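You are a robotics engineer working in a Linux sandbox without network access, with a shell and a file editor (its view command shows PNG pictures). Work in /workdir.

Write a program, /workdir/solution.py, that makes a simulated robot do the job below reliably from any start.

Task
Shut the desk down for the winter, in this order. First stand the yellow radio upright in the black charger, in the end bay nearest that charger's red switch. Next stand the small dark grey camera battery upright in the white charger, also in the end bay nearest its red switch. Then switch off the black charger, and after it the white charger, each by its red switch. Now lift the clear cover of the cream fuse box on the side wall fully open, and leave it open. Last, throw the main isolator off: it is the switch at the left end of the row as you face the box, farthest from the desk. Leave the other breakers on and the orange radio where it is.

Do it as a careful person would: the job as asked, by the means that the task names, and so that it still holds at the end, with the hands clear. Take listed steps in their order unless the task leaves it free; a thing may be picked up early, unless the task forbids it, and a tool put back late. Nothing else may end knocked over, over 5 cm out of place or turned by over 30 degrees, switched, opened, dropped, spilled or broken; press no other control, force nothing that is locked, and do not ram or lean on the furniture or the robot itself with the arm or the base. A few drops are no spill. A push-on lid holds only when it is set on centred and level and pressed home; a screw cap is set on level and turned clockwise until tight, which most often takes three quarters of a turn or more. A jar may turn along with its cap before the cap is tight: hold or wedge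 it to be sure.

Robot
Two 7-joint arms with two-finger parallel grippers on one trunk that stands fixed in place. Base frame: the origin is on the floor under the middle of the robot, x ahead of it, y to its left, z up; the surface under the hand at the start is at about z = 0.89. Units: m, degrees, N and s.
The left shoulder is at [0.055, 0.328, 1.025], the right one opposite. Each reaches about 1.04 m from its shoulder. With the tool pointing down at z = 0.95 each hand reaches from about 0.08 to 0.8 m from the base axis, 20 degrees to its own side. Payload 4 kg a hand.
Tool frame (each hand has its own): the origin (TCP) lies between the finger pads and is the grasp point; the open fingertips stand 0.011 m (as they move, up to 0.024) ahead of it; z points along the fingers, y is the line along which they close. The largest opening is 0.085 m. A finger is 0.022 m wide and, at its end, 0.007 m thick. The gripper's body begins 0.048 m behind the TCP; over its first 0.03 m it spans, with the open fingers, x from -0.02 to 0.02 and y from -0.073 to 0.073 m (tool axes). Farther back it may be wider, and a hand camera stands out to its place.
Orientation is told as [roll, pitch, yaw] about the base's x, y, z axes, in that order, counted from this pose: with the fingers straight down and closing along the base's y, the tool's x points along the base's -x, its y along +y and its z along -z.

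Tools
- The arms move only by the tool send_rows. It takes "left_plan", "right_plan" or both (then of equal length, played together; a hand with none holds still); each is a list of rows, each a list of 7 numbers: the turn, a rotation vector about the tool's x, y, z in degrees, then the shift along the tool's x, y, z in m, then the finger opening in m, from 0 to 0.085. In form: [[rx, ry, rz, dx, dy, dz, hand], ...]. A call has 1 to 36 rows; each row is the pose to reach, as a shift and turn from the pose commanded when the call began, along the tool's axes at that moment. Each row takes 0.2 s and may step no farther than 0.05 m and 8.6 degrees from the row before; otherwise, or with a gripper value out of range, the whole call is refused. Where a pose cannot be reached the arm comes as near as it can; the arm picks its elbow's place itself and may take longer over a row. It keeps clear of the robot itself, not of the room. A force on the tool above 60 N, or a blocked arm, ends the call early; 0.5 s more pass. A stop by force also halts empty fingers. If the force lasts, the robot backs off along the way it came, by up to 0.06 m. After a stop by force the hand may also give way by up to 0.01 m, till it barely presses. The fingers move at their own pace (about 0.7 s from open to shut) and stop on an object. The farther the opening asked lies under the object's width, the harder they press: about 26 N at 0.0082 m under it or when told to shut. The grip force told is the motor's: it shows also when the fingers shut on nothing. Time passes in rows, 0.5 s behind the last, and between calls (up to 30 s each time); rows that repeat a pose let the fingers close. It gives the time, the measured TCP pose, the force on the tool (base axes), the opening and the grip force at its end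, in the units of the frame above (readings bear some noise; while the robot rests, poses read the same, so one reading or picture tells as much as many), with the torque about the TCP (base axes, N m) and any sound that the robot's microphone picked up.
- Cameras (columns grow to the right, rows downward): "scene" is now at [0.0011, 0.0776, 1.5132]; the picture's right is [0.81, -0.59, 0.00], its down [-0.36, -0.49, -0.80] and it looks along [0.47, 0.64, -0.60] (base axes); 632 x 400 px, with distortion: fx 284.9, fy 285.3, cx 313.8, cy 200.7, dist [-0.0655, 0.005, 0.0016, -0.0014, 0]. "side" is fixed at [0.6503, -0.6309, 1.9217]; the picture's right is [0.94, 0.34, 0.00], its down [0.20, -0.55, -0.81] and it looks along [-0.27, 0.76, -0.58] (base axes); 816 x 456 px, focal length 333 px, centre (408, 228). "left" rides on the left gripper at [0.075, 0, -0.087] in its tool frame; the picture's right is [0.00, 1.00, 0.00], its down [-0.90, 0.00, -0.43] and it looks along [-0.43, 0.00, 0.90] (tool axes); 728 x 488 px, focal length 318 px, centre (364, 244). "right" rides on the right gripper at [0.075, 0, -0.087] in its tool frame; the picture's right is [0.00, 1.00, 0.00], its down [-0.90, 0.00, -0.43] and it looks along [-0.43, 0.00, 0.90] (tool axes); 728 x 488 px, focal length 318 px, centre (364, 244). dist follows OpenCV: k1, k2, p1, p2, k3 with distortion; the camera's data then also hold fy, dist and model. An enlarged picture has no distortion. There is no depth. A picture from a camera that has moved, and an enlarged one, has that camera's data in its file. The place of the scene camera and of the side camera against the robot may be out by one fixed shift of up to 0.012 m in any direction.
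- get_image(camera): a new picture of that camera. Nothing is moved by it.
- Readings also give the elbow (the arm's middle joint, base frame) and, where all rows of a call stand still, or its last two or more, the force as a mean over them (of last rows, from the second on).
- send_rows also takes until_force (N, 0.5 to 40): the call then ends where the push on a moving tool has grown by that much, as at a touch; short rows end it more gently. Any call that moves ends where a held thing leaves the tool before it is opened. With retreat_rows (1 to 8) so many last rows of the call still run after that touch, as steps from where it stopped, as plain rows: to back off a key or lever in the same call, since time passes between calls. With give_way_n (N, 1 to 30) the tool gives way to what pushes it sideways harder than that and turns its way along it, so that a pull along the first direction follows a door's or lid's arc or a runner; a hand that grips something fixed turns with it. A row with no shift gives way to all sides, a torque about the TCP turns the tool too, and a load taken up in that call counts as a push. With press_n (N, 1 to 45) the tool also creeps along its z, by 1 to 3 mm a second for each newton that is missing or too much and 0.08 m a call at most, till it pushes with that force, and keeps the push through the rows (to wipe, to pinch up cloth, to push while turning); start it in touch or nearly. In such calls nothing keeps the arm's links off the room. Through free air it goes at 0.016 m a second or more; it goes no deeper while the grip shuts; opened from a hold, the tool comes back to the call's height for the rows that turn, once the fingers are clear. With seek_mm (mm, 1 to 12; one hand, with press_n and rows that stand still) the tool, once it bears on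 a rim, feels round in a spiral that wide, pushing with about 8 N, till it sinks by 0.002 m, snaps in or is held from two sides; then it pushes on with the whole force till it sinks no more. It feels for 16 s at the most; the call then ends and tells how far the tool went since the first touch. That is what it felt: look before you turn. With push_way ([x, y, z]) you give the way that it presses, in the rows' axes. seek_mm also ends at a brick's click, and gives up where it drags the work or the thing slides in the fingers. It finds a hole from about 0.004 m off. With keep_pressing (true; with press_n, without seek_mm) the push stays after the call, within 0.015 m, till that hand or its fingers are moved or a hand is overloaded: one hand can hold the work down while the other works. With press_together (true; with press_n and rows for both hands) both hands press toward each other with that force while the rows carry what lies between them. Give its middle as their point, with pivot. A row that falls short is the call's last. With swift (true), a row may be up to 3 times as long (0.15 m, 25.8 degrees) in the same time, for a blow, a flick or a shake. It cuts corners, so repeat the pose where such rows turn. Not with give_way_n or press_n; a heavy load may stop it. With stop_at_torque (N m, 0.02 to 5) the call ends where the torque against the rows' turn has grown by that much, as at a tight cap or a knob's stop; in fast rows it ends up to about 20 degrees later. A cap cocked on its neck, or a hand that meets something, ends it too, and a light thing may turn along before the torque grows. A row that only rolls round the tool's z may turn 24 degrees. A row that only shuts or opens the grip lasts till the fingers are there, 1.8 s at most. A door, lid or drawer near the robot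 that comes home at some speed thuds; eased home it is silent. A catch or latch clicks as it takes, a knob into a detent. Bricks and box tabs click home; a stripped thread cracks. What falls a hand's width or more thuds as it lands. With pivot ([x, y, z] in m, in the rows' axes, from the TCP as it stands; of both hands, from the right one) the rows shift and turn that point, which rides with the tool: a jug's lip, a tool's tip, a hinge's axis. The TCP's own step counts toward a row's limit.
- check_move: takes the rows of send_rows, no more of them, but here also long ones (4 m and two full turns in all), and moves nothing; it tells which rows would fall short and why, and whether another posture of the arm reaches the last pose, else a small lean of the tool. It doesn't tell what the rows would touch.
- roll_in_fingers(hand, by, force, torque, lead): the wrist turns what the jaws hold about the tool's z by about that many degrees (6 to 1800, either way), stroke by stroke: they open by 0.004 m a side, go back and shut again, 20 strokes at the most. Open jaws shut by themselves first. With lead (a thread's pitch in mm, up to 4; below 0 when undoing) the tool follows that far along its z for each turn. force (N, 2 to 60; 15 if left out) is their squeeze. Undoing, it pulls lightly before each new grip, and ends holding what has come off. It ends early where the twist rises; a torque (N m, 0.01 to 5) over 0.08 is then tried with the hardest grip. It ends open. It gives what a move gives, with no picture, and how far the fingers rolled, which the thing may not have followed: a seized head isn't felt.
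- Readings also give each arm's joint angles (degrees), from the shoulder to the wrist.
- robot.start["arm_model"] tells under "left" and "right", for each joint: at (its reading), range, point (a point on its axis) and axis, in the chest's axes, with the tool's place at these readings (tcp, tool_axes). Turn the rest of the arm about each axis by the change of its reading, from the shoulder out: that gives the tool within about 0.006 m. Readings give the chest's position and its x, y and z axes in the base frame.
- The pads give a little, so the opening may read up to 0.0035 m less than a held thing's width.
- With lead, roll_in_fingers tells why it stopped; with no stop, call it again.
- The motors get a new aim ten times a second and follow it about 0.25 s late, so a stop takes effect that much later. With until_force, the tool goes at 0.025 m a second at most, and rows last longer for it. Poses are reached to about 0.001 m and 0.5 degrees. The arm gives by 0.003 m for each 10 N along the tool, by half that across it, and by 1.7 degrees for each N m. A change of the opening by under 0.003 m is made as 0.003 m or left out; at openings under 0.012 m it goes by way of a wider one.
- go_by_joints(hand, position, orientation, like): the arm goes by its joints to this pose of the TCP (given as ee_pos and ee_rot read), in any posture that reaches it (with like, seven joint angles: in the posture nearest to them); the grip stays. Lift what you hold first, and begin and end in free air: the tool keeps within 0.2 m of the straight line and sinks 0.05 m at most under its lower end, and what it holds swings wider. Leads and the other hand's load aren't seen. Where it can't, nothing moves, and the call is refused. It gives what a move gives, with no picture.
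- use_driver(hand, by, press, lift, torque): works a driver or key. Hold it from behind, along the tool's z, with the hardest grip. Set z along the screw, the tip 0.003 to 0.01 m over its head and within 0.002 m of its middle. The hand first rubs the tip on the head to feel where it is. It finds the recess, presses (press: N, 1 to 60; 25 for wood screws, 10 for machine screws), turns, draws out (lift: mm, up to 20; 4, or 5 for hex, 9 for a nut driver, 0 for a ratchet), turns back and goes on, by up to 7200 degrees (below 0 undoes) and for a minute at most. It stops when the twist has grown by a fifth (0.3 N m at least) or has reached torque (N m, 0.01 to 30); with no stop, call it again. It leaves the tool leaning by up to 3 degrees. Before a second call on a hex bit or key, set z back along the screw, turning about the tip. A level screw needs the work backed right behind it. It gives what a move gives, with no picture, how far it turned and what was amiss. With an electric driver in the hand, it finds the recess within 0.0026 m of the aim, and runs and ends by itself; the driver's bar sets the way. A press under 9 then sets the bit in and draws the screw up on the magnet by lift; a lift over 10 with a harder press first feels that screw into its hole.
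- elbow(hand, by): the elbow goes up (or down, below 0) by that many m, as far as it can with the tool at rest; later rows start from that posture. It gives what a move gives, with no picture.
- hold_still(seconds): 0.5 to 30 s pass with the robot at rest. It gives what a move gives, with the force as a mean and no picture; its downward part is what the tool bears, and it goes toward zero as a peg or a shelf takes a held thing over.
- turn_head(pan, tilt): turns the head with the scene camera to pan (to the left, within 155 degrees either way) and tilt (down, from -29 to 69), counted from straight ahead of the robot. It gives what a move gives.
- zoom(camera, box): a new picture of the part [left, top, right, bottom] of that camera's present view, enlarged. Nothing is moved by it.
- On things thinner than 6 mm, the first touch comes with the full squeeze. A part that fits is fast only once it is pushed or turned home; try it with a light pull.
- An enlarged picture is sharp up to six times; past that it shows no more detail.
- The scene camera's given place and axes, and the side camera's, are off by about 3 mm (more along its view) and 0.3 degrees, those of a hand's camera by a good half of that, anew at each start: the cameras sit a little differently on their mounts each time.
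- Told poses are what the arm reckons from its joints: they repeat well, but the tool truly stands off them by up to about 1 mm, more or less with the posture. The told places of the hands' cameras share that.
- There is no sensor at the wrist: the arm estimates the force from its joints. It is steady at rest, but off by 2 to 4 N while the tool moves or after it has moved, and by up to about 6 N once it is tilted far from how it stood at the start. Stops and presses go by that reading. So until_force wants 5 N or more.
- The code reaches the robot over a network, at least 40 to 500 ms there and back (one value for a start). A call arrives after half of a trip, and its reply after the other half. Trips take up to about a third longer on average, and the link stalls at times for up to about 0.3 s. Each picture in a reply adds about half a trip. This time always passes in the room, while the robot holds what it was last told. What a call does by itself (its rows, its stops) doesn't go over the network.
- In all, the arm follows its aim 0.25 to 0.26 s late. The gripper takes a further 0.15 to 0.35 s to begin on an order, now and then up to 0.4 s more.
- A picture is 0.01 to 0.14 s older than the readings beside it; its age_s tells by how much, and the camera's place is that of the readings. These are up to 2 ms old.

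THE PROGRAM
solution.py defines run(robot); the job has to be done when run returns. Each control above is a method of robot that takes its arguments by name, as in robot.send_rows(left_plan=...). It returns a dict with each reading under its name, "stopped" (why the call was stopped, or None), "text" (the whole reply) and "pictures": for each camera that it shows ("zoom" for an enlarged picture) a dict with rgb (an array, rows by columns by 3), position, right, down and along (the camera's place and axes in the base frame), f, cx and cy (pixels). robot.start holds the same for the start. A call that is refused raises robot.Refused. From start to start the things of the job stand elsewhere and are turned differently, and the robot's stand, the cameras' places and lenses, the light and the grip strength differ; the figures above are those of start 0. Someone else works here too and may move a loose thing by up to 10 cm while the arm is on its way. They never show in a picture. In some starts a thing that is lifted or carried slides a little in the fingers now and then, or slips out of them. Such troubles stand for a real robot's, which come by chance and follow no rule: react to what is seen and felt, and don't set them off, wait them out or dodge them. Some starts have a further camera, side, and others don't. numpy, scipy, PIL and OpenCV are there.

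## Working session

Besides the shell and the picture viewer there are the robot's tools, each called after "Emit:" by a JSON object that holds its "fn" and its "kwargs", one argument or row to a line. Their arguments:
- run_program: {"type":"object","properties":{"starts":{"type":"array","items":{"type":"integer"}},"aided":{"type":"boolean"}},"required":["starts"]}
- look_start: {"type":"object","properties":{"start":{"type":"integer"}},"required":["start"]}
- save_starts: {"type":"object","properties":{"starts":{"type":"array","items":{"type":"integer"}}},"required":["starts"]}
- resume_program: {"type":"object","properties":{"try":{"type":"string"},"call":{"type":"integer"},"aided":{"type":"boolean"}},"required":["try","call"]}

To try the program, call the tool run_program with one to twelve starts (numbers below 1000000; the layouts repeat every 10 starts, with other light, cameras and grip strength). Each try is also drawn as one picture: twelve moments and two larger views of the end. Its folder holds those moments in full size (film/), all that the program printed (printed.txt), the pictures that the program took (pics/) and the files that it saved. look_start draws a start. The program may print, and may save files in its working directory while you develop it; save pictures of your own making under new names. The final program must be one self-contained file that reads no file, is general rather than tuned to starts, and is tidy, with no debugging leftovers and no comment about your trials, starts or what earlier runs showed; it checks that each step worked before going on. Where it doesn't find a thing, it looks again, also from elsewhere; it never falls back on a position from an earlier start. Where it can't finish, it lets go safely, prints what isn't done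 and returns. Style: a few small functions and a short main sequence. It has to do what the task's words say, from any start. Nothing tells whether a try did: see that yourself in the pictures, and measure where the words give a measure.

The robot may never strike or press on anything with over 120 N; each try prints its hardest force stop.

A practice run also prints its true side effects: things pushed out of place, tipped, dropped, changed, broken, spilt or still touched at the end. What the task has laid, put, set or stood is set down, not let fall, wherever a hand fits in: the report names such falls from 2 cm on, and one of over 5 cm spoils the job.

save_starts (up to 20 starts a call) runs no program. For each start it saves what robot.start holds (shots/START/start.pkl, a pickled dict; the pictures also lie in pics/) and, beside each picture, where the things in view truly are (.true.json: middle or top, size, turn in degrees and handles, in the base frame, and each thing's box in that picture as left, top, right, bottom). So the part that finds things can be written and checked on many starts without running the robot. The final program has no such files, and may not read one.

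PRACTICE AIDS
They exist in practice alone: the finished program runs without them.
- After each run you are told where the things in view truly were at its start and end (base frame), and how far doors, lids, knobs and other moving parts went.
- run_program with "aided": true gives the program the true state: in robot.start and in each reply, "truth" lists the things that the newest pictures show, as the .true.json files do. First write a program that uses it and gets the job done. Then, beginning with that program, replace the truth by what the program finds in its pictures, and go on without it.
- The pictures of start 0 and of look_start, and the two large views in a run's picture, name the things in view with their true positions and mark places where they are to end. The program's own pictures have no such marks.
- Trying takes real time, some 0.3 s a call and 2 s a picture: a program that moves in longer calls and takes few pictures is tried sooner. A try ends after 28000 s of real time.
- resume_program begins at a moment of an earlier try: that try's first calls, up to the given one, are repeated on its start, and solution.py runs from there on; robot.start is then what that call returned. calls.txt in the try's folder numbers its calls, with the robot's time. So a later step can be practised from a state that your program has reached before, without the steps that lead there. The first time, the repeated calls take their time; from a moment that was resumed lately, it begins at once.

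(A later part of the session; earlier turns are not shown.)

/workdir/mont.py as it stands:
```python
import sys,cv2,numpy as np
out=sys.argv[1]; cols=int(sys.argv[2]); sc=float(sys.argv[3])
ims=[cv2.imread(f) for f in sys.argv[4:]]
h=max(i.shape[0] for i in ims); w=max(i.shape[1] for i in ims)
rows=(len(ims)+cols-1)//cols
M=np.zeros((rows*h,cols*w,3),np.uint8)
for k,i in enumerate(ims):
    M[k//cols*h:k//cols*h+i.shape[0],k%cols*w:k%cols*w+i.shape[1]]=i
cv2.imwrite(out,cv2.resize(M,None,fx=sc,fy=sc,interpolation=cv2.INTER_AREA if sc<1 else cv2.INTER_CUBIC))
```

Emit:
{"fn": "run_program", "kwargs": {
  "starts": [30,31,32,33,34,35,36,37,38,39],
  "aided": true
}}

```text
start 30: the program ran to its end; ended at 61 s after 37 calls; force stops 0; side effects: none; picture: runs/011_start30/film.png
truly, at the start (base frame, m): beach radio middle [0.435, 0.308, 0.982], turned -131.0 degrees; radio charger slot four top [0.698, 0.443, 0.915], turned -90.0 degrees; camera battery middle [0.278, 0.19, 0.911], turned 109.0 degrees; camera battery charger slot four top [0.698, 0.077, 0.915], turned -90.0 degrees; radio charger switch middle [0.639, 0.42, 0.922], turned to 50.0 degrees (shut 0.0, open 50.0); camera battery charger switch middle [0.639, 0.066, 0.922], turned to 50.0 degrees (shut 0.0, open 50.0); fuse box cover middle [0.1, 0.825, 1.407], turned to -0.0 degrees (shut 0.0, open 100.0); fuse box main breaker middle [-0.016, 0.841, 1.431], turned to 28.0 degrees (shut -28.0, open 28.0); rubber stamp middle [0.388, -0.25, 0.929], turned -90.0 degrees; small pot for sun cream middle [0.488, -0.38, 0.923], turned 61.0 degrees; beach radio middle [0.478, 0.52, 0.982], turned -95.0 degrees; brass token middle [0.412, -0.52, 0.895], turned -91.0 degrees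; brass token middle [0.449, -0.52, 0.895], turned -88.0 degrees; brass token middle [0.485, -0.52, 0.895], turned -94.0 degrees; brass token middle [0.413, -0.556, 0.895], turned -89.0 degrees; brass token middle [0.449, -0.556, 0.895], turned -87.0 degrees
truly, at the end (base frame, m): beach radio middle [0.435, 0.308, 0.982], turned -131.0 degrees; radio charger slot four top [0.698, 0.443, 0.915], turned -90.0 degrees; camera battery middle [0.278, 0.19, 0.911], turned 109.0 degrees; camera battery charger slot four top [0.698, 0.077, 0.915], turned -90.0 degrees; fuse box cover middle [0.1, 0.825, 1.407], turned to -0.0 degrees (shut 0.0, open 100.0); fuse box main breaker middle [-0.016, 0.841, 1.431], turned to 28.0 degrees (shut -28.0, open 28.0); camera battery charger middle [0.678, 0.17, 0.911], turned -90.0 degrees; lesson card middle [0.348, -0.03, 0.89], turned -86.0 degrees; camera battery charger plug middle [0.838, 0.1, 1.03], turned -90.0 degrees; wind-up lantern middle [0.628, -0.15, 0.962], turned -90.0 degrees; camera battery charger cord middle [0.803, 0.118, 0.922]; brass token middle [0.413, -0.592, 0.895], turned -88.0 degrees; brass token middle [0.413, -0.556, 0.895], turned -89.0 degrees; beach radio middle [0.478, 0.52, 0.982], turned -95.0 degrees; coin middle [0.412, -0.678, 0.895], turned -90.0 degrees; brass token middle [0.412, -0.52, 0.895], turned -91.0 degrees
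truly, parts that move: radio charger switch turns from 0 (shut) to 50 (open) degrees: 50 at the start, 50 to 50 on the way, 50 at the end; camera battery charger switch turns from 0 (shut) to 50 (open) degrees: 50 at the start, 50 to 50 on the way, 50 at the end; fuse box cover turns from 0 (shut) to 100 (open) degrees: -0 at the start, -0 to -0 on the way, -0 at the end; fuse box main breaker turns from -28 (shut) to 28 (open) degrees: 28 at the start, 28 to 28 on the way, 28 at the end; fuse box oven breaker turns from -28 (shut) to 28 (open) degrees: 28 at the start, 28 to 28 on the way, 28 at the end; fuse box sockets breaker turns from -28 (shut) to 28 (open) degrees: 28 at the start, 28 to 28 on the way, 28 at the end; fuse box lights breaker turns from -28 (shut) to 28 (open) degrees: 28 at the start, 28 to 28 on the way, 28 at the end; first aid cabinet door turns from 0 (shut) to 105 (open) degrees: 0 at the start, 0 to 0 on the way, 0 at the end
[-103.3, -4.1, -22.4, 81.7, -1.8, 102.0, -144.4] [0.062, 0.2972, 1.444] [-106.6, -14.6, -83.4, 89.8, -14.6, 91.9, -157.1] 5.8
[-110.1, -4.0, -28.5, 81.5, -2.1, 102.1, -144.0] [0.0651, -0.297, 1.4442] [-109.7, -22.0, -76.3, 89.8, -21.5, 95.1, -147.6] 11.2
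REFUSED [-122.  -25.   -7.   79.  -20.   96. -152.] [-146.  -47.    8.   76.  -40.   92. -155.]
(15, 70) 26.9
(-15, 70) 31.3
(30, 70) 49.0

start 31: the program ran to its end; ended at 74 s after 46 calls; force stops 0; side effects: none; picture: runs/011_start31/film.png
truly, at the start (base frame, m): beach radio middle [0.677, -0.077, 0.982], turned -16.0 degrees; radio charger slot four top [0.948, -0.393, 0.915], turned -135.0 degrees; camera battery middle [0.635, -0.236, 0.911], turned -87.0 degrees; camera battery charger slot four top [0.689, -0.651, 0.915], turned -135.0 degrees; radio charger switch middle [0.89, -0.367, 0.922], turned to 50.0 degrees (shut 0.0, open 50.0); camera battery charger switch middle [0.64, -0.617, 0.922], turned to 50.0 degrees (shut 0.0, open 50.0); fuse box cover middle [0.796, 0.301, 1.407], turned to -0.0 degrees (shut 0.0, open 100.0); fuse box main breaker middle [0.725, 0.394, 1.431], turned to 28.0 degrees (shut -28.0, open 28.0); lesson card middle [0.366, -0.479, 0.89], turned -131.0 degrees; rubber stamp middle [0.239, -0.663, 0.929], turned -135.0 degrees
truly, at the end (base frame, m): beach radio middle [0.677, -0.077, 0.982], turned -16.0 degrees; radio charger slot four top [0.948, -0.393, 0.915], turned -135.0 degrees; camera battery middle [0.635, -0.236, 0.911], turned -87.0 degrees; camera battery charger slot four top [0.689, -0.651, 0.915], turned -135.0 degrees; camera battery charger switch middle [0.64, -0.617, 0.922], turned to 50.0 degrees (shut 0.0, open 50.0); fuse box cover middle [0.796, 0.301, 1.407], turned to -0.0 degrees (shut 0.0, open 100.0); fuse box main breaker middle [0.725, 0.394, 1.431], turned to 28.0 degrees (shut -28.0, open 28.0); rubber stamp middle [0.239, -0.663, 0.929],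 turned -135.0 degrees; small pot for sun cream middle [0.218, -0.826, 0.923], turned 16.0 degrees; lantern crank middle [0.448, -0.793, 1.061], turned to 0.0 degrees (shut 0.0, open 360.0); brass token middle [0.065, -0.871, 0.895], turned -136.0 degrees; lesson card middle [0.366, -0.479, 0.89], turned -131.0 degrees; lantern switch middle [0.395, -0.727, 0.911], turned to -0.0 degrees (shut 0.0, open 50.0); brass token middle [0.092, -0.897, 0.895], turned -133.0 degrees; brass token middle [0.04, -0.897, 0.895], turned -134.0 degrees; brass token middle [0.066, -0.923, 0.895], turned -132.0 degrees
truly, parts that move: radio charger switch turns from 0 (shut) to 50 (open) degrees: 50 at the start, 50 to 50 on the way, 50 at the end; camera battery charger switch turns from 0 (shut) to 50 (open) degrees: 50 at the start, 50 to 50 on the way, 50 at the end; fuse box cover turns from 0 (shut) to 100 (open) degrees: -0 at the start, -0 to -0 on the way, -0 at the end; fuse box main breaker turns from -28 (shut) to 28 (open) degrees: 28 at the start, 28 to 28 on the way, 28 at the end; bands drawer of the desk slides from 0 (shut) to 420 (open) mm: 0 at the start, 0 to 0 on the way, 0 at the end; lantern crank turns from 0 (shut) to 360 (open) degrees: 0 at the start, 0 to 0 on the way, 0 at the end; lantern switch turns from 0 (shut) to 50 (open) degrees: -0 at the start, -0 to -0 on the way, -0 at the end; fuse box lights breaker turns from -28 (shut) to 28 (open) degrees: 28 at the start, 28 to 28 on the way, 28 at the end
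[-36.1, -6.6, 35.7, 83.3, 3.8, 102.0, 162.6] [0.0201, 0.3089, 1.443] [109.1, -33.2, 66.6, 92.8, 30.8, 100.1, 139.5] 11.3
[-15.8, -9.7, 50.3, 83.5, 7.4, 102.4, -157.7] [-0.005, -0.3198, 1.44] [116.8, -42.0, 60.0, 92.7, 37.4, 107.4, 128.2] 35.5
(-15, 70) 49.6
(-25, 70) 54.0
OFF [  7.   2. -14.  60.  49.  74. 131.] [ 25.   1.   4.  60.  48.  73. 131.]
(10, 85) 61.5

start 32: the program ran to its end; ended at 50 s after 34 calls; force stops 0; side effects: none; picture: runs/011_start32/film.png
truly, at the start (base frame, m): beach radio middle [0.567, 0.442, 0.982], turned 97.0 degrees; radio charger slot four top [0.798, 0.543, 0.915], turned -90.0 degrees; camera battery middle [0.619, 0.168, 0.911], turned -167.0 degrees; camera battery charger slot four top [0.798, 0.177, 0.915], turned -90.0 degrees; radio charger switch middle [0.739, 0.52, 0.922], turned to 50.0 degrees (shut 0.0, open 50.0); camera battery charger switch middle [0.739, 0.166, 0.922], turned to 50.0 degrees (shut 0.0, open 50.0); fuse box cover middle [0.2, 0.925, 1.407], turned to -0.0 degrees (shut 0.0, open 100.0); fuse box main breaker middle [0.084, 0.941, 1.431], turned to 28.0 degrees (shut -28.0, open 28.0); brass token middle [0.512, -0.42, 0.895], turned -91.0 degrees; brass token middle [0.513, -0.456, 0.895], turned -89.0 degrees; rubber stamp middle [0.488, -0.15, 0.929], turned -90.0 degrees; brass token middle [0.549, -0.42, 0.895], turned -88.0 degrees; small pot for sun cream middle [0.588, -0.28, 0.923], turned 61.0 degrees; brass token middle [0.513, -0.492, 0.895], turned -88.0 degrees; brass token middle [0.549, -0.456, 0.895], turned -87.0 degrees; brass token middle [0.585, -0.42, 0.895], turned -94.0 degrees
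truly, at the end (base frame, m): beach radio middle [0.567, 0.442, 0.982], turned 97.0 degrees; radio charger slot four top [0.798, 0.543, 0.915], turned -90.0 degrees; camera battery middle [0.619, 0.168, 0.911], turned -167.0 degrees; camera battery charger slot four top [0.798, 0.177, 0.915], turned -90.0 degrees; camera battery charger switch middle [0.739, 0.166, 0.922], turned to 50.0 degrees (shut 0.0, open 50.0); fuse box cover middle [0.2, 0.925, 1.407], turned to -0.0 degrees (shut 0.0, open 100.0); fuse box main breaker middle [0.084, 0.941, 1.431], turned to 28.0 degrees (shut -28.0, open 28.0); camera battery charger middle [0.778, 0.27, 0.911], turned -90.0 degrees; lesson card middle [0.448, 0.07, 0.89], turned -86.0 degrees; camera battery charger plug middle [0.938, 0.2, 1.03], turned -90.0 degrees; lantern crank middle [0.728, -0.094, 1.061], turned to 0.0 degrees (shut 0.0, open 360.0); camera battery charger cord middle [0.903, 0.218, 0.922]; wind-up lantern middle [0.728, -0.05, 0.962], turned -90.0 degrees; beach radio middle [0.578, 0.62, 0.982], turned -95.0 degrees
truly, parts that move: radio charger switch turns from 0 (shut) to 50 (open) degrees: 50 at the start, 50 to 50 on the way, 50 at the end; camera battery charger switch turns from 0 (shut) to 50 (open) degrees: 50 at the start, 50 to 50 on the way, 50 at the end; fuse box cover turns from 0 (shut) to 100 (open) degrees: -0 at the start, -0 to -0 on the way, -0 at the end; fuse box main breaker turns from -28 (shut) to 28 (open) degrees: 28 at the start, 28 to 28 on the way, 28 at the end; fuse box sockets breaker turns from -28 (shut) to 28 (open) degrees: 28 at the start, 28 to 28 on the way, 28 at the end; fuse box lights breaker turns from -28 (shut) to 28 (open) degrees: 28 at the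 start, 28 to 28 on the way, 28 at the end; fuse box oven breaker turns from -28 (shut) to 28 (open) degrees: 28 at the start, 28 to 28 on the way, 28 at the end; first aid cabinet door turns from 0 (shut) to 105 (open) degrees: 0 at the start, 0 to 0 on the way, 0 at the end
[-101.3, -4.0, -20.8, 81.6, -1.5, 102.0, -99.8] [0.0601, 0.2979, 1.444] [-96.9, 5.0, -27.0, 86.5, 2.2, 89.0, -109.9] 1.6
[-110.2, -3.8, -28.6, 81.4, -2.1, 102.1, -143.8] [0.065, -0.299, 1.444] [-109.7, -22.0, -76.3, 89.8, -21.5, 95.2, -147.6] 6.5
(0, 70) 20.7
(-25, 70) 24.0
(30, 85) 40.7

start 33: the program crashed; ended at 54 s after 27 calls; force stops 0; side effects: none; picture: runs/011_start33/film.png
truly, at the start (base frame, m): beach radio middle [0.614, -0.432, 0.982], turned -87.0 degrees; radio charger slot four top [0.877, -0.464, 0.915], turned -135.0 degrees; camera battery middle [0.471, -0.389, 0.911], turned -53.0 degrees; camera battery charger slot four top [0.619, -0.722, 0.915], turned -135.0 degrees; radio charger switch middle [0.819, -0.437, 0.922], turned to 50.0 degrees (shut 0.0, open 50.0); camera battery charger switch middle [0.569, -0.688, 0.922], turned to 50.0 degrees (shut 0.0, open 50.0); fuse box cover middle [0.725, 0.23, 1.407], turned to -0.0 degrees (shut 0.0, open 100.0); fuse box main breaker middle [0.654, 0.323, 1.431], turned to 28.0 degrees (shut -28.0, open 28.0); lesson card middle [0.296, -0.55, 0.89], turned -131.0 degrees; beach radio middle [0.776, -0.253, 0.982], turned -140.0 degrees
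truly, at the end (base frame, m): beach radio middle [0.614, -0.432, 0.982], turned -87.0 degrees; radio charger slot four top [0.877, -0.464, 0.915], turned -135.0 degrees; camera battery middle [0.471, -0.389, 0.911], turned -53.0 degrees; camera battery charger slot four top [0.619, -0.722, 0.915], turned -135.0 degrees; radio charger switch middle [0.819, -0.437, 0.922], turned to 50.0 degrees (shut 0.0, open 50.0); camera battery charger switch middle [0.569, -0.688, 0.922], turned to 50.0 degrees (shut 0.0, open 50.0); fuse box cover middle [0.725, 0.23, 1.407], turned to -0.0 degrees (shut 0.0, open 100.0); rubber stamp middle [0.168, -0.734, 0.929], turned -135.0 degrees; lesson card middle [0.296, -0.55, 0.89], turned -131.0 degrees; lantern crank middle [0.378, -0.864, 1.061], turned to 0.0 degrees (shut 0.0, open 360.0); lantern switch middle [0.324, -0.798, 0.911], turned to -0.0 degrees (shut 0.0, open 50.0); small pot for sun cream middle [0.147, -0.897, 0.923], turned 16.0 degrees
truly, parts that move: radio charger switch turns from 0 (shut) to 50 (open) degrees: 50 at the start, 50 to 50 on the way, 50 at the end; camera battery charger switch turns from 0 (shut) to 50 (open) degrees: 50 at the start, 50 to 50 on the way, 50 at the end; fuse box cover turns from 0 (shut) to 100 (open) degrees: -0 at the start, -0 to -0 on the way, -0 at the end; fuse box main breaker turns from -28 (shut) to 28 (open) degrees: 28 at the start, 28 to 28 on the way, 28 at the end; lantern crank turns from 0 (shut) to 360 (open) degrees: 0 at the start, 0 to 0 on the way, 0 at the end; lantern switch turns from 0 (shut) to 50 (open) degrees: -0 at the start, -0 to -0 on the way, -0 at the end
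[-36.1, -6.7, 35.4, 83.5, 4.0, 101.9, 162.2] [0.0188, 0.3078, 1.443] [109.0, -33.3, 66.5, 92.9, 30.8, 100.2, 139.4] 13.0
[-15.1, -9.9, 50.6, 83.6, 7.7, 102.5, -158.0] [-0.007, -0.3199, 1.4399] [116.7, -42.0, 59.9, 92.8, 37.5, 107.4, 128.2] 40.9
Traceback (most recent call last):
  File "solution.py", line 341, in run
    a,p,n=c.begin(list(looks(foot,0.45,(0,-15,15,-30,30,45))),0.0,[c.arms[0]]); print(n,c.readings['clock']); keep(robot.get_image(camera=a.hand),a.hand,'wall')
          ~~~~~~~^^^^^^^^^^^^^^^^^^^^^^^^^^^^^^^^^^^^^^^^^^^^^^^^^^^^^^^^^^^^^
  File "solution.py", line 311, in begin
    arm.travel(posture, self.around(arm))
    ~~~~~~~~~~^^^^^^^^^^^^^^^^^^^^^^^^^^^
  File "solution.py", line 219, in travel
    for q in self.route(goal, boxes):
             ~~~~~~~~~~^^^^^^^^^^^^^
  File "solution.py", line 214, in route
    raise Trouble(f"no free way for the {self.hand} arm")
<run_path>.Trouble: no free way for the left arm

start 34: the program ran to its end; ended at 95 s after 51 calls; force stops 0; side effects: none; picture: runs/011_start34/film.png
truly, at the start (base frame, m): beach radio middle [0.467, 0.261, 0.982], turned -116.0 degrees; radio charger slot four top [0.698, 0.443, 0.915], turned -90.0 degrees; camera battery middle [0.517, 0.3, 0.911], turned -92.0 degrees; camera battery charger slot four top [0.698, 0.077, 0.915], turned -90.0 degrees; radio charger switch middle [0.639, 0.42, 0.922], turned to 50.0 degrees (shut 0.0, open 50.0); camera battery charger switch middle [0.639, 0.066, 0.922], turned to 50.0 degrees (shut 0.0, open 50.0); fuse box cover middle [0.1, 0.825, 1.407], turned to -0.0 degrees (shut 0.0, open 100.0); fuse box main breaker middle [-0.016, 0.841, 1.431], turned to 28.0 degrees (shut -28.0, open 28.0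); rubber stamp middle [0.388, -0.25, 0.929], turned -90.0 degrees; small pot for sun cream middle [0.488, -0.38, 0.923], turned 61.0 degrees; beach radio middle [0.478, 0.52, 0.982], turned -95.0 degrees; lantern crank middle [0.628, -0.194, 1.061], turned to 0.0 degrees (shut 0.0, open 360.0); brass token middle [0.412, -0.52, 0.895], turned -91.0 degrees; brass token middle [0.449, -0.52, 0.895], turned -88.0 degrees; brass token middle [0.485, -0.52, 0.895], turned -94.0 degrees; brass token middle [0.413, -0.556, 0.895], turned -89.0 degrees
truly, at the end (base frame, m): beach radio middle [0.467, 0.261, 0.982], turned -116.0 degrees; radio charger slot four top [0.698, 0.443, 0.915], turned -90.0 degrees; camera battery middle [0.517, 0.3, 0.911], turned -92.0 degrees; camera battery charger slot four top [0.698, 0.077, 0.915], turned -90.0 degrees; camera battery charger switch middle [0.639, 0.066, 0.922], turned to 50.0 degrees (shut 0.0, open 50.0); fuse box cover middle [0.1, 0.825, 1.407], turned to -0.0 degrees (shut 0.0, open 100.0); fuse box main breaker middle [-0.016, 0.841, 1.431], turned to 28.0 degrees (shut -28.0, open 28.0); camera battery charger middle [0.678, 0.17, 0.911], turned -90.0 degrees; lesson card middle [0.348, -0.03, 0.89], turned -86.0 degrees; camera battery charger plug middle [0.838, 0.1, 1.03], turned -90.0 degrees; wind-up lantern middle [0.628, -0.15, 0.962], turned -90.0 degrees; camera battery charger cord middle [0.803, 0.118, 0.922]; brass token middle [0.413, -0.592, 0.895], turned -88.0 degrees; coin middle [0.412, -0.64, 0.895], turned -90.0 degrees; brass token middle [0.413, -0.556, 0.895], turned -89.0 degrees; beach radio middle [0.478, 0.52, 0.982], turned -95.0 degrees
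truly, parts that move: radio charger switch turns from 0 (shut) to 50 (open) degrees: 50 at the start, 50 to 50 on the way, 50 at the end; camera battery charger switch turns from 0 (shut) to 50 (open) degrees: 50 at the start, 50 to 50 on the way, 50 at the end; fuse box cover turns from 0 (shut) to 100 (open) degrees: -0 at the start, -0 to -0 on the way, -0 at the end; fuse box main breaker turns from -28 (shut) to 28 (open) degrees: 28 at the start, 28 to 28 on the way, 28 at the end; lantern crank turns from 0 (shut) to 360 (open) degrees: 0 at the start, 0 to 0 on the way, 0 at the end; fuse box oven breaker turns from -28 (shut) to 28 (open) degrees: 28 at the start, 28 to 28 on the way, 28 at the end; fuse box sockets breaker turns from -28 (shut) to 28 (open) degrees: 28 at the start, 28 to 28 on the way, 28 at the end; fuse box lights breaker turns from -28 (shut) to 28 (open) degrees: 28 at the start, 28 to 28 on the way, 28 at the end
[-103.1, -3.8, -22.3, 81.5, -1.7, 102.0, -144.2] [0.0611, 0.2991, 1.444] [-106.6, -14.6, -83.4, 89.8, -14.6, 91.9, -157.1] 5.4
[-110.2, -3.9, -28.8, 81.4, -2.0, 102.1, -143.7] [0.065, -0.2979, 1.4439] [-109.8, -22.0, -76.3, 89.9, -21.5, 95.1, -147.6] 10.4
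OFF [ -44.  -27.  -32.   75. -118. -111.  -56.] [-146.  -47.    8.   76.  -40.   92. -155.]
OFF [-134.   -2.   30.   48.  -89.   21. -126.] [-156.   -1.    9.   47.  -91.   22. -126.]
(15, 70) 57.5
(-25, 85) 64.5
(30, 70) 82.2

start 35: the program ran to its end; ended at 60 s after 41 calls; force stops 0; side effects: none; picture: runs/011_start35/film.png
truly, at the start (base frame, m): beach radio middle [0.489, 0.436, 0.982], turned 157.0 degrees; radio charger slot four top [0.798, 0.543, 0.915], turned -90.0 degrees; camera battery middle [0.536, 0.33, 0.911], turned -166.0 degrees; camera battery charger slot four top [0.798, 0.177, 0.915], turned -90.0 degrees; radio charger switch middle [0.739, 0.52, 0.922], turned to 50.0 degrees (shut 0.0, open 50.0); camera battery charger switch middle [0.739, 0.166, 0.922], turned to 50.0 degrees (shut 0.0, open 50.0); fuse box cover middle [0.2, 0.925, 1.407], turned to -0.0 degrees (shut 0.0, open 100.0); fuse box main breaker middle [0.084, 0.941, 1.431], turned to 28.0 degrees (shut -28.0, open 28.0); brass token middle [0.512, -0.42, 0.895], turned -91.0 degrees; brass token middle [0.513, -0.456, 0.895], turned -89.0 degrees; rubber stamp middle [0.488, -0.15, 0.929], turned -90.0 degrees; brass token middle [0.549, -0.42, 0.895], turned -88.0 degrees; small pot for sun cream middle [0.588, -0.28, 0.923], turned 61.0 degrees; brass token middle [0.513, -0.492, 0.895], turned -88.0 degrees; brass token middle [0.549, -0.456, 0.895], turned -87.0 degrees; brass token middle [0.585, -0.42, 0.895], turned -94.0 degrees
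truly, at the end (base frame, m): beach radio middle [0.489, 0.436, 0.982], turned 157.0 degrees; radio charger slot four top [0.798, 0.543, 0.915], turned -90.0 degrees; camera battery middle [0.536, 0.33, 0.911], turned -166.0 degrees; camera battery charger slot four top [0.798, 0.177, 0.915], turned -90.0 degrees; fuse box cover middle [0.2, 0.925, 1.407], turned to -0.0 degrees (shut 0.0, open 100.0); fuse box main breaker middle [0.084, 0.941, 1.431], turned to 28.0 degrees (shut -28.0, open 28.0); camera battery charger middle [0.778, 0.27, 0.911], turned -90.0 degrees; lesson card middle [0.448, 0.07, 0.89], turned -86.0 degrees; camera battery charger plug middle [0.938, 0.2, 1.03], turned -90.0 degrees; camera battery charger cord middle [0.903, 0.218, 0.922]; wind-up lantern middle [0.728, -0.05, 0.962], turned -90.0 degrees; beach radio middle [0.578, 0.62, 0.982], turned -95.0 degrees
truly, parts that move: radio charger switch turns from 0 (shut) to 50 (open) degrees: 50 at the start, 50 to 50 on the way, 50 at the end; camera battery charger switch turns from 0 (shut) to 50 (open) degrees: 50 at the start, 50 to 50 on the way, 50 at the end; fuse box cover turns from 0 (shut) to 100 (open) degrees: -0 at the start, -0 to -0 on the way, -0 at the end; fuse box main breaker turns from -28 (shut) to 28 (open) degrees: 28 at the start, 28 to 28 on the way, 28 at the end; fuse box lights breaker turns from -28 (shut) to 28 (open) degrees: 28 at the start, 28 to 28 on the way, 28 at the end; fuse box sockets breaker turns from -28 (shut) to 28 (open) degrees: 28 at the start, 28 to 28 on the way, 28 at the end; fuse box oven breaker turns from -28 (shut) to 28 (open) degrees: 28 at the start, 28 to 28 on the way, 28 at the end; first aid cabinet door turns from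 0 (shut) to 105 (open) degrees: 0 at the start, 0 to 0 on the way, 0 at the end
[-102.2, -3.9, -21.8, 81.6, -1.4, 102.1, -144.9] [0.061, 0.2981, 1.444] [-106.6, -14.6, -83.4, 89.8, -14.6, 91.9, -157.1] 5.4
[-110.6, -4.0, -28.8, 81.5, -2.3, 102.0, -143.4] [0.066, -0.2979, 1.444] [-109.8, -22.0, -76.3, 89.8, -21.4, 95.1, -147.6] 10.4
(0, 70) 24.6
(-25, 70) 30.7
(30, 85) 47.0

start 36: the program crashed; ended at 48 s after 27 calls; force stops 0; side effects: none; picture: runs/011_start36/film.png
truly, at the start (base frame, m): beach radio middle [0.486, -0.301, 0.982], turned -159.0 degrees; radio charger slot four top [0.877, -0.464, 0.915], turned -135.0 degrees; camera battery middle [0.621, -0.279, 0.911], turned 80.0 degrees; camera battery charger slot four top [0.619, -0.722, 0.915], turned -135.0 degrees; radio charger switch middle [0.819, -0.437, 0.922], turned to 50.0 degrees (shut 0.0, open 50.0); camera battery charger switch middle [0.569, -0.688, 0.922], turned to 50.0 degrees (shut 0.0, open 50.0); fuse box cover middle [0.725, 0.23, 1.407], turned to -0.0 degrees (shut 0.0, open 100.0); fuse box main breaker middle [0.654, 0.323, 1.431], turned to 28.0 degrees (shut -28.0, open 28.0); lesson card middle [0.296, -0.55, 0.89], turned -131.0 degrees; fuse box lights breaker middle [0.676, 0.308, 1.429], turned to 28.0 degrees (shut -28.0, open 28.0); fuse box sockets breaker middle [0.688, 0.295, 1.429], turned to 28.0 degrees (shut -28.0, open 28.0); beach radio middle [0.776, -0.253, 0.982], turned -140.0 degrees
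truly, at the end (base frame, m): beach radio middle [0.486, -0.301, 0.982], turned -159.0 degrees; radio charger slot four top [0.877, -0.464, 0.915], turned -135.0 degrees; camera battery middle [0.621, -0.279, 0.911], turned 80.0 degrees; camera battery charger slot four top [0.619, -0.722, 0.915], turned -135.0 degrees; radio charger switch middle [0.819, -0.437, 0.922], turned to 50.0 degrees (shut 0.0, open 50.0); camera battery charger switch middle [0.569, -0.688, 0.922], turned to 50.0 degrees (shut 0.0, open 50.0); fuse box cover middle [0.725, 0.23, 1.407], turned to -0.0 degrees (shut 0.0, open 100.0); rubber stamp middle [0.168, -0.734, 0.929], turned -135.0 degrees; lesson card middle [0.296, -0.55, 0.89], turned -131.0 degrees; lantern crank middle [0.378, -0.864, 1.061], turned to 0.0 degrees (shut 0.0, open 360.0); lantern switch middle [0.324, -0.798, 0.911], turned to -0.0 degrees (shut 0.0, open 50.0); small pot for sun cream middle [0.147, -0.897, 0.923], turned 16.0 degrees
truly, parts that move: radio charger switch turns from 0 (shut) to 50 (open) degrees: 50 at the start, 50 to 50 on the way, 50 at the end; camera battery charger switch turns from 0 (shut) to 50 (open) degrees: 50 at the start, 50 to 50 on the way, 50 at the end; fuse box cover turns from 0 (shut) to 100 (open) degrees: -0 at the start, -0 to -0 on the way, -0 at the end; fuse box main breaker turns from -28 (shut) to 28 (open) degrees: 28 at the start, 28 to 28 on the way, 28 at the end; fuse box lights breaker turns from -28 (shut) to 28 (open) degrees: 28 at the start, 28 to 28 on the way, 28 at the end; fuse box sockets breaker turns from -28 (shut) to 28 (open) degrees: 28 at the start, 28 to 28 on the way, 28 at the end; lantern crank turns from 0 (shut) to 360 (open) degrees: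 0 at the start, 0 to 0 on the way, 0 at the end; lantern switch turns from 0 (shut) to 50 (open) degrees: -0 at the start, -0 to -0 on the way, -0 at the end
[-35.1, -6.7, 36.4, 83.2, 4.0, 102.0, 162.2] [0.0188, 0.3089, 1.4432] [109.1, -33.2, 66.5, 92.9, 30.8, 100.1, 139.5] 12.0
[-14.9, -10.0, 50.6, 83.6, 7.8, 102.5, -158.0] [-0.0078, -0.3201, 1.4399] [116.9, -41.8, 60.2, 92.8, 37.5, 107.4, 128.0] 37.5
Traceback (most recent call last):
  File "solution.py", line 341, in run
    a,p,n=c.begin(list(looks(foot,0.45,(0,-15,15,-30,30,45))),0.0,[c.arms[0]]); print(n,c.readings['clock']); keep(robot.get_image(camera=a.hand),a.hand,'wall')
          ~~~~~~~^^^^^^^^^^^^^^^^^^^^^^^^^^^^^^^^^^^^^^^^^^^^^^^^^^^^^^^^^^^^^
  File "solution.py", line 311, in begin
    arm.travel(posture, self.around(arm))
    ~~~~~~~~~~^^^^^^^^^^^^^^^^^^^^^^^^^^^
  File "solution.py", line 219, in travel
    for q in self.route(goal, boxes):
             ~~~~~~~~~~^^^^^^^^^^^^^
  File "solution.py", line 214, in route
    raise Trouble(f"no free way for the {self.hand} arm")
<run_path>.Trouble: no free way for the left arm

start 37: the program crashed; ended at 43 s after 27 calls; force stops 0; side effects: none; picture: runs/011_start37/film.png
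truly, at the start (base frame, m): beach radio middle [0.54, -0.271, 0.982], turned 83.0 degrees; radio charger slot four top [0.877, -0.464, 0.915], turned -135.0 degrees; camera battery middle [0.479, -0.433, 0.911], turned -62.0 degrees; camera battery charger slot four top [0.619, -0.722, 0.915], turned -135.0 degrees; radio charger switch middle [0.819, -0.437, 0.922], turned to 50.0 degrees (shut 0.0, open 50.0); camera battery charger switch middle [0.569, -0.688, 0.922], turned to 50.0 degrees (shut 0.0, open 50.0); fuse box cover middle [0.725, 0.23, 1.407], turned to -0.0 degrees (shut 0.0, open 100.0); fuse box main breaker middle [0.654, 0.323, 1.431], turned to 28.0 degrees (shut -28.0, open 28.0); lesson card middle [0.296, -0.55, 0.89], turned -131.0 degrees; fuse box lights breaker middle [0.676, 0.308, 1.429], turned to 28.0 degrees (shut -28.0, open 28.0); fuse box sockets breaker middle [0.688, 0.295, 1.429], turned to 28.0 degrees (shut -28.0, open 28.0); beach radio middle [0.776, -0.253, 0.982], turned -140.0 degrees
truly, at the end (base frame, m): beach radio middle [0.54, -0.271, 0.982], turned 83.0 degrees; radio charger slot four top [0.877, -0.464, 0.915], turned -135.0 degrees; camera battery middle [0.479, -0.433, 0.911], turned -62.0 degrees; camera battery charger slot four top [0.619, -0.722, 0.915], turned -135.0 degrees; radio charger switch middle [0.819, -0.437, 0.922], turned to 50.0 degrees (shut 0.0, open 50.0); camera battery charger switch middle [0.569, -0.688, 0.922], turned to 50.0 degrees (shut 0.0, open 50.0); fuse box cover middle [0.725, 0.23, 1.407], turned to -0.0 degrees (shut 0.0, open 100.0); rubber stamp middle [0.168, -0.734, 0.929], turned -135.0 degrees; lesson card middle [0.296, -0.55, 0.89], turned -131.0 degrees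; lantern crank middle [0.378, -0.864, 1.061], turned to 0.0 degrees (shut 0.0, open 360.0); lantern switch middle [0.324, -0.798, 0.911], turned to -0.0 degrees (shut 0.0, open 50.0); small pot for sun cream middle [0.147, -0.897, 0.923], turned 16.0 degrees
truly, parts that move: radio charger switch turns from 0 (shut) to 50 (open) degrees: 50 at the start, 50 to 50 on the way, 50 at the end; camera battery charger switch turns from 0 (shut) to 50 (open) degrees: 50 at the start, 50 to 50 on the way, 50 at the end; fuse box cover turns from 0 (shut) to 100 (open) degrees: -0 at the start, -0 to -0 on the way, -0 at the end; fuse box main breaker turns from -28 (shut) to 28 (open) degrees: 28 at the start, 28 to 28 on the way, 28 at the end; fuse box lights breaker turns from -28 (shut) to 28 (open) degrees: 28 at the start, 28 to 28 on the way, 28 at the end; fuse box sockets breaker turns from -28 (shut) to 28 (open) degrees: 28 at the start, 28 to 28 on the way, 28 at the end; lantern switch turns from 0 (shut) to 50 (open) degrees: -0 at the start, -0 to -0 on the way, -0 at the end; lantern crank turns from 0 (shut) to 360 (open) degrees: 0 at the start, 0 to 0 on the way, 0 at the end
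[-35.0, -6.7, 36.5, 83.3, 4.0, 102.0, 162.1] [0.0189, 0.3091, 1.443] [109.1, -33.3, 66.5, 92.8, 30.8, 100.0, 139.5] 11.0
[-15.1, -9.8, 50.8, 83.5, 7.6, 102.6, -157.7] [-0.0061, -0.32, 1.4401] [116.8, -42.0, 60.1, 92.7, 37.4, 107.4, 128.1] 34.6
Traceback (most recent call last):
  File "solution.py", line 341, in run
    a,p,n=c.begin(list(looks(foot,0.45,(0,-15,15,-30,30,45))),0.0,[c.arms[0]]); print(n,c.readings['clock']); keep(robot.get_image(camera=a.hand),a.hand,'wall')
          ~~~~~~~^^^^^^^^^^^^^^^^^^^^^^^^^^^^^^^^^^^^^^^^^^^^^^^^^^^^^^^^^^^^^
  File "solution.py", line 311, in begin
    arm.travel(posture, self.around(arm))
    ~~~~~~~~~~^^^^^^^^^^^^^^^^^^^^^^^^^^^
  File "solution.py", line 219, in travel
    for q in self.route(goal, boxes):
             ~~~~~~~~~~^^^^^^^^^^^^^
  File "solution.py", line 214, in route
    raise Trouble(f"no free way for the {self.hand} arm")
<run_path>.Trouble: no free way for the left arm

start 38: the program ran to its end; ended at 62 s after 39 calls; force stops 0; side effects: none; picture: runs/011_start38/film.png
truly, at the start (base frame, m): beach radio middle [0.405, 0.372, 0.982], turned 161.0 degrees; radio charger slot four top [0.698, 0.543, 0.915], turned -90.0 degrees; camera battery middle [0.564, 0.22, 0.911], turned -159.0 degrees; camera battery charger slot four top [0.698, 0.177, 0.915], turned -90.0 degrees; camera battery charger switch middle [0.639, 0.166, 0.922], turned to 50.0 degrees (shut 0.0, open 50.0); fuse box cover middle [0.1, 0.925, 1.407], turned to -0.0 degrees (shut 0.0, open 100.0); fuse box main breaker middle [-0.016, 0.941, 1.431], turned to 28.0 degrees (shut -28.0, open 28.0); small pot for sun cream middle [0.488, -0.28, 0.923], turned 61.0 degrees; brass token middle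 [0.412, -0.42, 0.895], turned -91.0 degrees; brass token middle [0.449, -0.42, 0.895], turned -88.0 degrees; brass token middle [0.413, -0.456, 0.895], turned -89.0 degrees; brass token middle [0.485, -0.42, 0.895], turned -94.0 degrees; brass token middle [0.449, -0.456, 0.895], turned -87.0 degrees; rubber stamp middle [0.388, -0.15, 0.929], turned -90.0 degrees; brass token middle [0.413, -0.492, 0.895], turned -88.0 degrees; brass token middle [0.484, -0.457, 0.895], turned -89.0 degrees
truly, at the end (base frame, m): beach radio middle [0.405, 0.372, 0.982], turned 161.0 degrees; radio charger slot four top [0.698, 0.543, 0.915], turned -90.0 degrees; camera battery middle [0.564, 0.22, 0.911], turned -159.0 degrees; camera battery charger slot four top [0.698, 0.177, 0.915], turned -90.0 degrees; camera battery charger switch middle [0.639, 0.166, 0.922], turned to 50.0 degrees (shut 0.0, open 50.0); fuse box cover middle [0.1, 0.925, 1.407], turned to -0.0 degrees (shut 0.0, open 100.0); fuse box main breaker middle [-0.016, 0.941, 1.431], turned to 28.0 degrees (shut -28.0, open 28.0); camera battery charger middle [0.678, 0.27, 0.911], turned -90.0 degrees; lesson card middle [0.348, 0.07, 0.89], turned -86.0 degrees; camera battery charger plug middle [0.838, 0.2, 1.03], turned -90.0 degrees; wind-up lantern middle [0.628, -0.05, 0.962], turned -90.0 degrees; camera battery charger cord middle [0.803, 0.218, 0.922]; coin middle [0.412, -0.578, 0.895], turned -90.0 degrees; coin middle [0.412, -0.54, 0.895], turned -90.0 degrees; beach radio middle [0.478, 0.62, 0.982], turned -95.0 degrees; desk bell plunger middle [0.448, -0.73, 0.945], slid to -0.0 (shut 0.0, open 0.003)
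truly, parts that move: camera battery charger switch turns from 0 (shut) to 50 (open) degrees: 50 at the start, 50 to 50 on the way, 50 at the end; fuse box cover turns from 0 (shut) to 100 (open) degrees: -0 at the start, -0 to -0 on the way, -0 at the end; fuse box main breaker turns from -28 (shut) to 28 (open) degrees: 28 at the start, 28 to 28 on the way, 28 at the end; radio charger switch turns from 0 (shut) to 50 (open) degrees: 50 at the start, 50 to 50 on the way, 50 at the end; fuse box lights breaker turns from -28 (shut) to 28 (open) degrees: 28 at the start, 28 to 28 on the way, 28 at the end; fuse box sockets breaker turns from -28 (shut) to 28 (open) degrees: 28 at the start, 28 to 28 on the way, 28 at the end; fuse box oven breaker turns from -28 (shut) to 28 (open) degrees: 28 at the start, 28 to 28 on the way, 28 at the end; first aid cabinet door turns from 0 (shut) to 105 (open) degrees: 0 at the start, 0 to 0 on the way, 0 at the end
[-102.5, -4.1, -21.6, 81.7, -1.8, 102.0, -144.3] [0.061, 0.2971, 1.444] [-106.7, -14.5, -83.3, 89.9, -14.6, 91.8, -157.2] 5.6
[-104.7, -4.0, -23.6, 81.7, -1.9, 101.9, -144.3] [0.0619, -0.2979, 1.4441] [-109.7, -22.0, -76.3, 89.9, -21.5, 95.1, -147.6] 10.9
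(0, 70) 26.8
(-25, 85) 32.5
(30, 85) 47.2

start 39: the program crashed; ended at 52 s after 27 calls; force stops 0; side effects: none; picture: runs/011_start39/film.png
truly, at the start (base frame, m): beach radio middle [0.622, -0.229, 0.982], turned 44.0 degrees; radio charger slot four top [0.877, -0.464, 0.915], turned -135.0 degrees; camera battery middle [0.414, -0.57, 0.911], turned 130.0 degrees; camera battery charger slot four top [0.619, -0.722, 0.915], turned -135.0 degrees; radio charger switch middle [0.819, -0.437, 0.922], turned to 50.0 degrees (shut 0.0, open 50.0); camera battery charger switch middle [0.569, -0.688, 0.922], turned to 50.0 degrees (shut 0.0, open 50.0); fuse box cover middle [0.725, 0.23, 1.407], turned to -0.0 degrees (shut 0.0, open 100.0); fuse box main breaker middle [0.654, 0.323, 1.431], turned to 28.0 degrees (shut -28.0, open 28.0); lesson card middle [0.296, -0.55, 0.89], turned -131.0 degrees; fuse box lights breaker middle [0.676, 0.308, 1.429], turned to 28.0 degrees (shut -28.0, open 28.0); fuse box sockets breaker middle [0.688, 0.295, 1.429], turned to 28.0 degrees (shut -28.0, open 28.0); beach radio middle [0.776, -0.253, 0.982], turned -140.0 degrees
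truly, at the end (base frame, m): beach radio middle [0.622, -0.229, 0.982], turned 44.0 degrees; radio charger slot four top [0.877, -0.464, 0.915], turned -135.0 degrees; camera battery middle [0.414, -0.57, 0.911], turned 130.0 degrees; camera battery charger slot four top [0.619, -0.722, 0.915], turned -135.0 degrees; radio charger switch middle [0.819, -0.437, 0.922], turned to 50.0 degrees (shut 0.0, open 50.0); camera battery charger switch middle [0.569, -0.688, 0.922], turned to 50.0 degrees (shut 0.0, open 50.0); fuse box cover middle [0.725, 0.23, 1.407], turned to -0.0 degrees (shut 0.0, open 100.0); rubber stamp middle [0.168, -0.734, 0.929], turned -135.0 degrees; lesson card middle [0.296, -0.55, 0.89], turned -131.0 degrees; lantern crank middle [0.378, -0.864, 1.061], turned to 0.0 degrees (shut 0.0, open 360.0); lantern switch middle [0.324, -0.798, 0.911], turned to -0.0 degrees (shut 0.0, open 50.0); small pot for sun cream middle [0.147, -0.897, 0.923], turned 16.0 degrees
truly, parts that move: radio charger switch turns from 0 (shut) to 50 (open) degrees: 50 at the start, 50 to 50 on the way, 50 at the end; camera battery charger switch turns from 0 (shut) to 50 (open) degrees: 50 at the start, 50 to 50 on the way, 50 at the end; fuse box cover turns from 0 (shut) to 100 (open) degrees: -0 at the start, -0 to -0 on the way, -0 at the end; fuse box main breaker turns from -28 (shut) to 28 (open) degrees: 28 at the start, 28 to 28 on the way, 28 at the end; fuse box lights breaker turns from -28 (shut) to 28 (open) degrees: 28 at the start, 28 to 28 on the way, 28 at the end; fuse box sockets breaker turns from -28 (shut) to 28 (open) degrees: 28 at the start, 28 to 28 on the way, 28 at the end; lantern crank turns from 0 (shut) to 360 (open) degrees: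 0 at the start, 0 to 0 on the way, 0 at the end; lantern switch turns from 0 (shut) to 50 (open) degrees: -0 at the start, -0 to -0 on the way, -0 at the end
[-35.8, -6.6, 35.9, 83.3, 3.9, 101.9, 162.1] [0.02, 0.309, 1.4429] [109.1, -33.3, 66.6, 92.8, 30.8, 100.1, 139.5] 12.7
[-15.6, -9.7, 50.1, 83.6, 7.8, 102.5, -158.0] [-0.0059, -0.32, 1.4398] [116.9, -42.0, 60.0, 92.7, 37.4, 107.4, 128.2] 39.8
Traceback (most recent call last):
  File "solution.py", line 341, in run
    a,p,n=c.begin(list(looks(foot,0.45,(0,-15,15,-30,30,45))),0.0,[c.arms[0]]); print(n,c.readings['clock']); keep(robot.get_image(camera=a.hand),a.hand,'wall')
          ~~~~~~~^^^^^^^^^^^^^^^^^^^^^^^^^^^^^^^^^^^^^^^^^^^^^^^^^^^^^^^^^^^^^
  File "solution.py", line 311, in begin
    arm.travel(posture, self.around(arm))
    ~~~~~~~~~~^^^^^^^^^^^^^^^^^^^^^^^^^^^
  File "solution.py", line 219, in travel
    for q in self.route(goal, boxes):
             ~~~~~~~~~~^^^^^^^^^^^^^
  File "solution.py", line 214, in route
    raise Trouble(f"no free way for the {self.hand} arm")
<run_path>.Trouble: no free way for the left arm
```

```bash
cd /workdir; ls runs/011_start30 runs/011_start30/pics | tr '\n' ' '; fs=""; for s in 30 31 34 37; do f=($(ls runs/011_start$s/pics/*_zoom.png)); fs="$fs ${f[0]} ${f[1]} ${f[2]}"; done; python mont.py v/a.png 3 0.8 $fs
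```

```text
runs/011_start30: calls.txt film film.png pics printed.txt solution.py survey.pkl  runs/011_start30/pics: 000_left.json 000_left.png 000_right.json 000_right.png 000_scene.json 000_scene.png 000_side.json 000_side.png 010_zoom.json 010_zoom.png 012_zoom.json 012_zoom.png 015_zoom.json 015_zoom.png 017_zoom.json 017_zoom.png 023_left.json 023_left.png 027_left.json 027_left.png 039_left.json 039_left.png 047_zoom.json 047_zoom.png 
```

View /workdir/v/a.png

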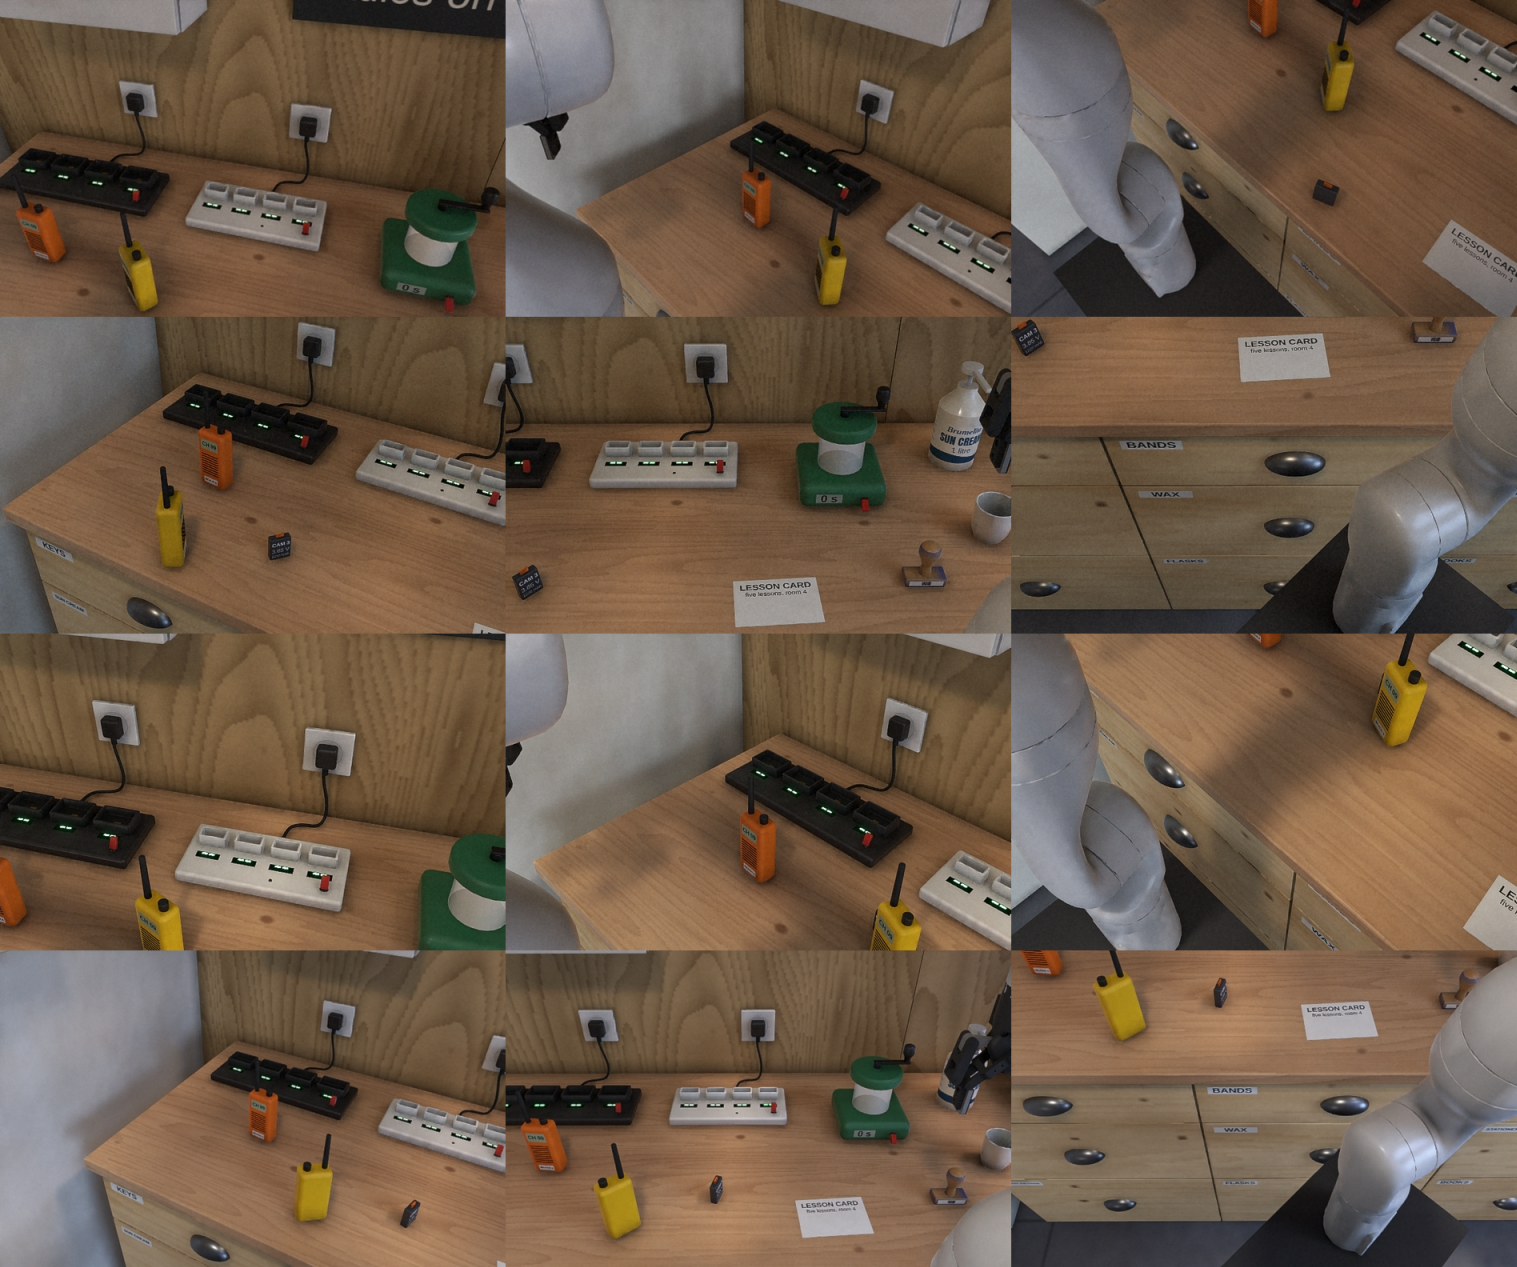

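```bash
cd /workdir; fs=""; for s in 30 31 32 35; do f=($(ls runs/011_start$s/pics/*_left.png)); z=($(ls runs/011_start$s/pics/*_zoom.png)); fs="$fs ${z[4]} ${f[1]} ${f[2]} ${f[3]}"; done; python - $fs <<'E'
import sys,cv2,numpy as np
ims=[cv2.resize(cv2.imread(f),(420,280),interpolation=cv2.INTER_AREA) for f in sys.argv[1:]]
cv2.imwrite('v/a.png',np.vstack([np.hstack(ims[i:i+4]) for i in range(0,len(ims),4)]))
E
```

```text
(no output)
```

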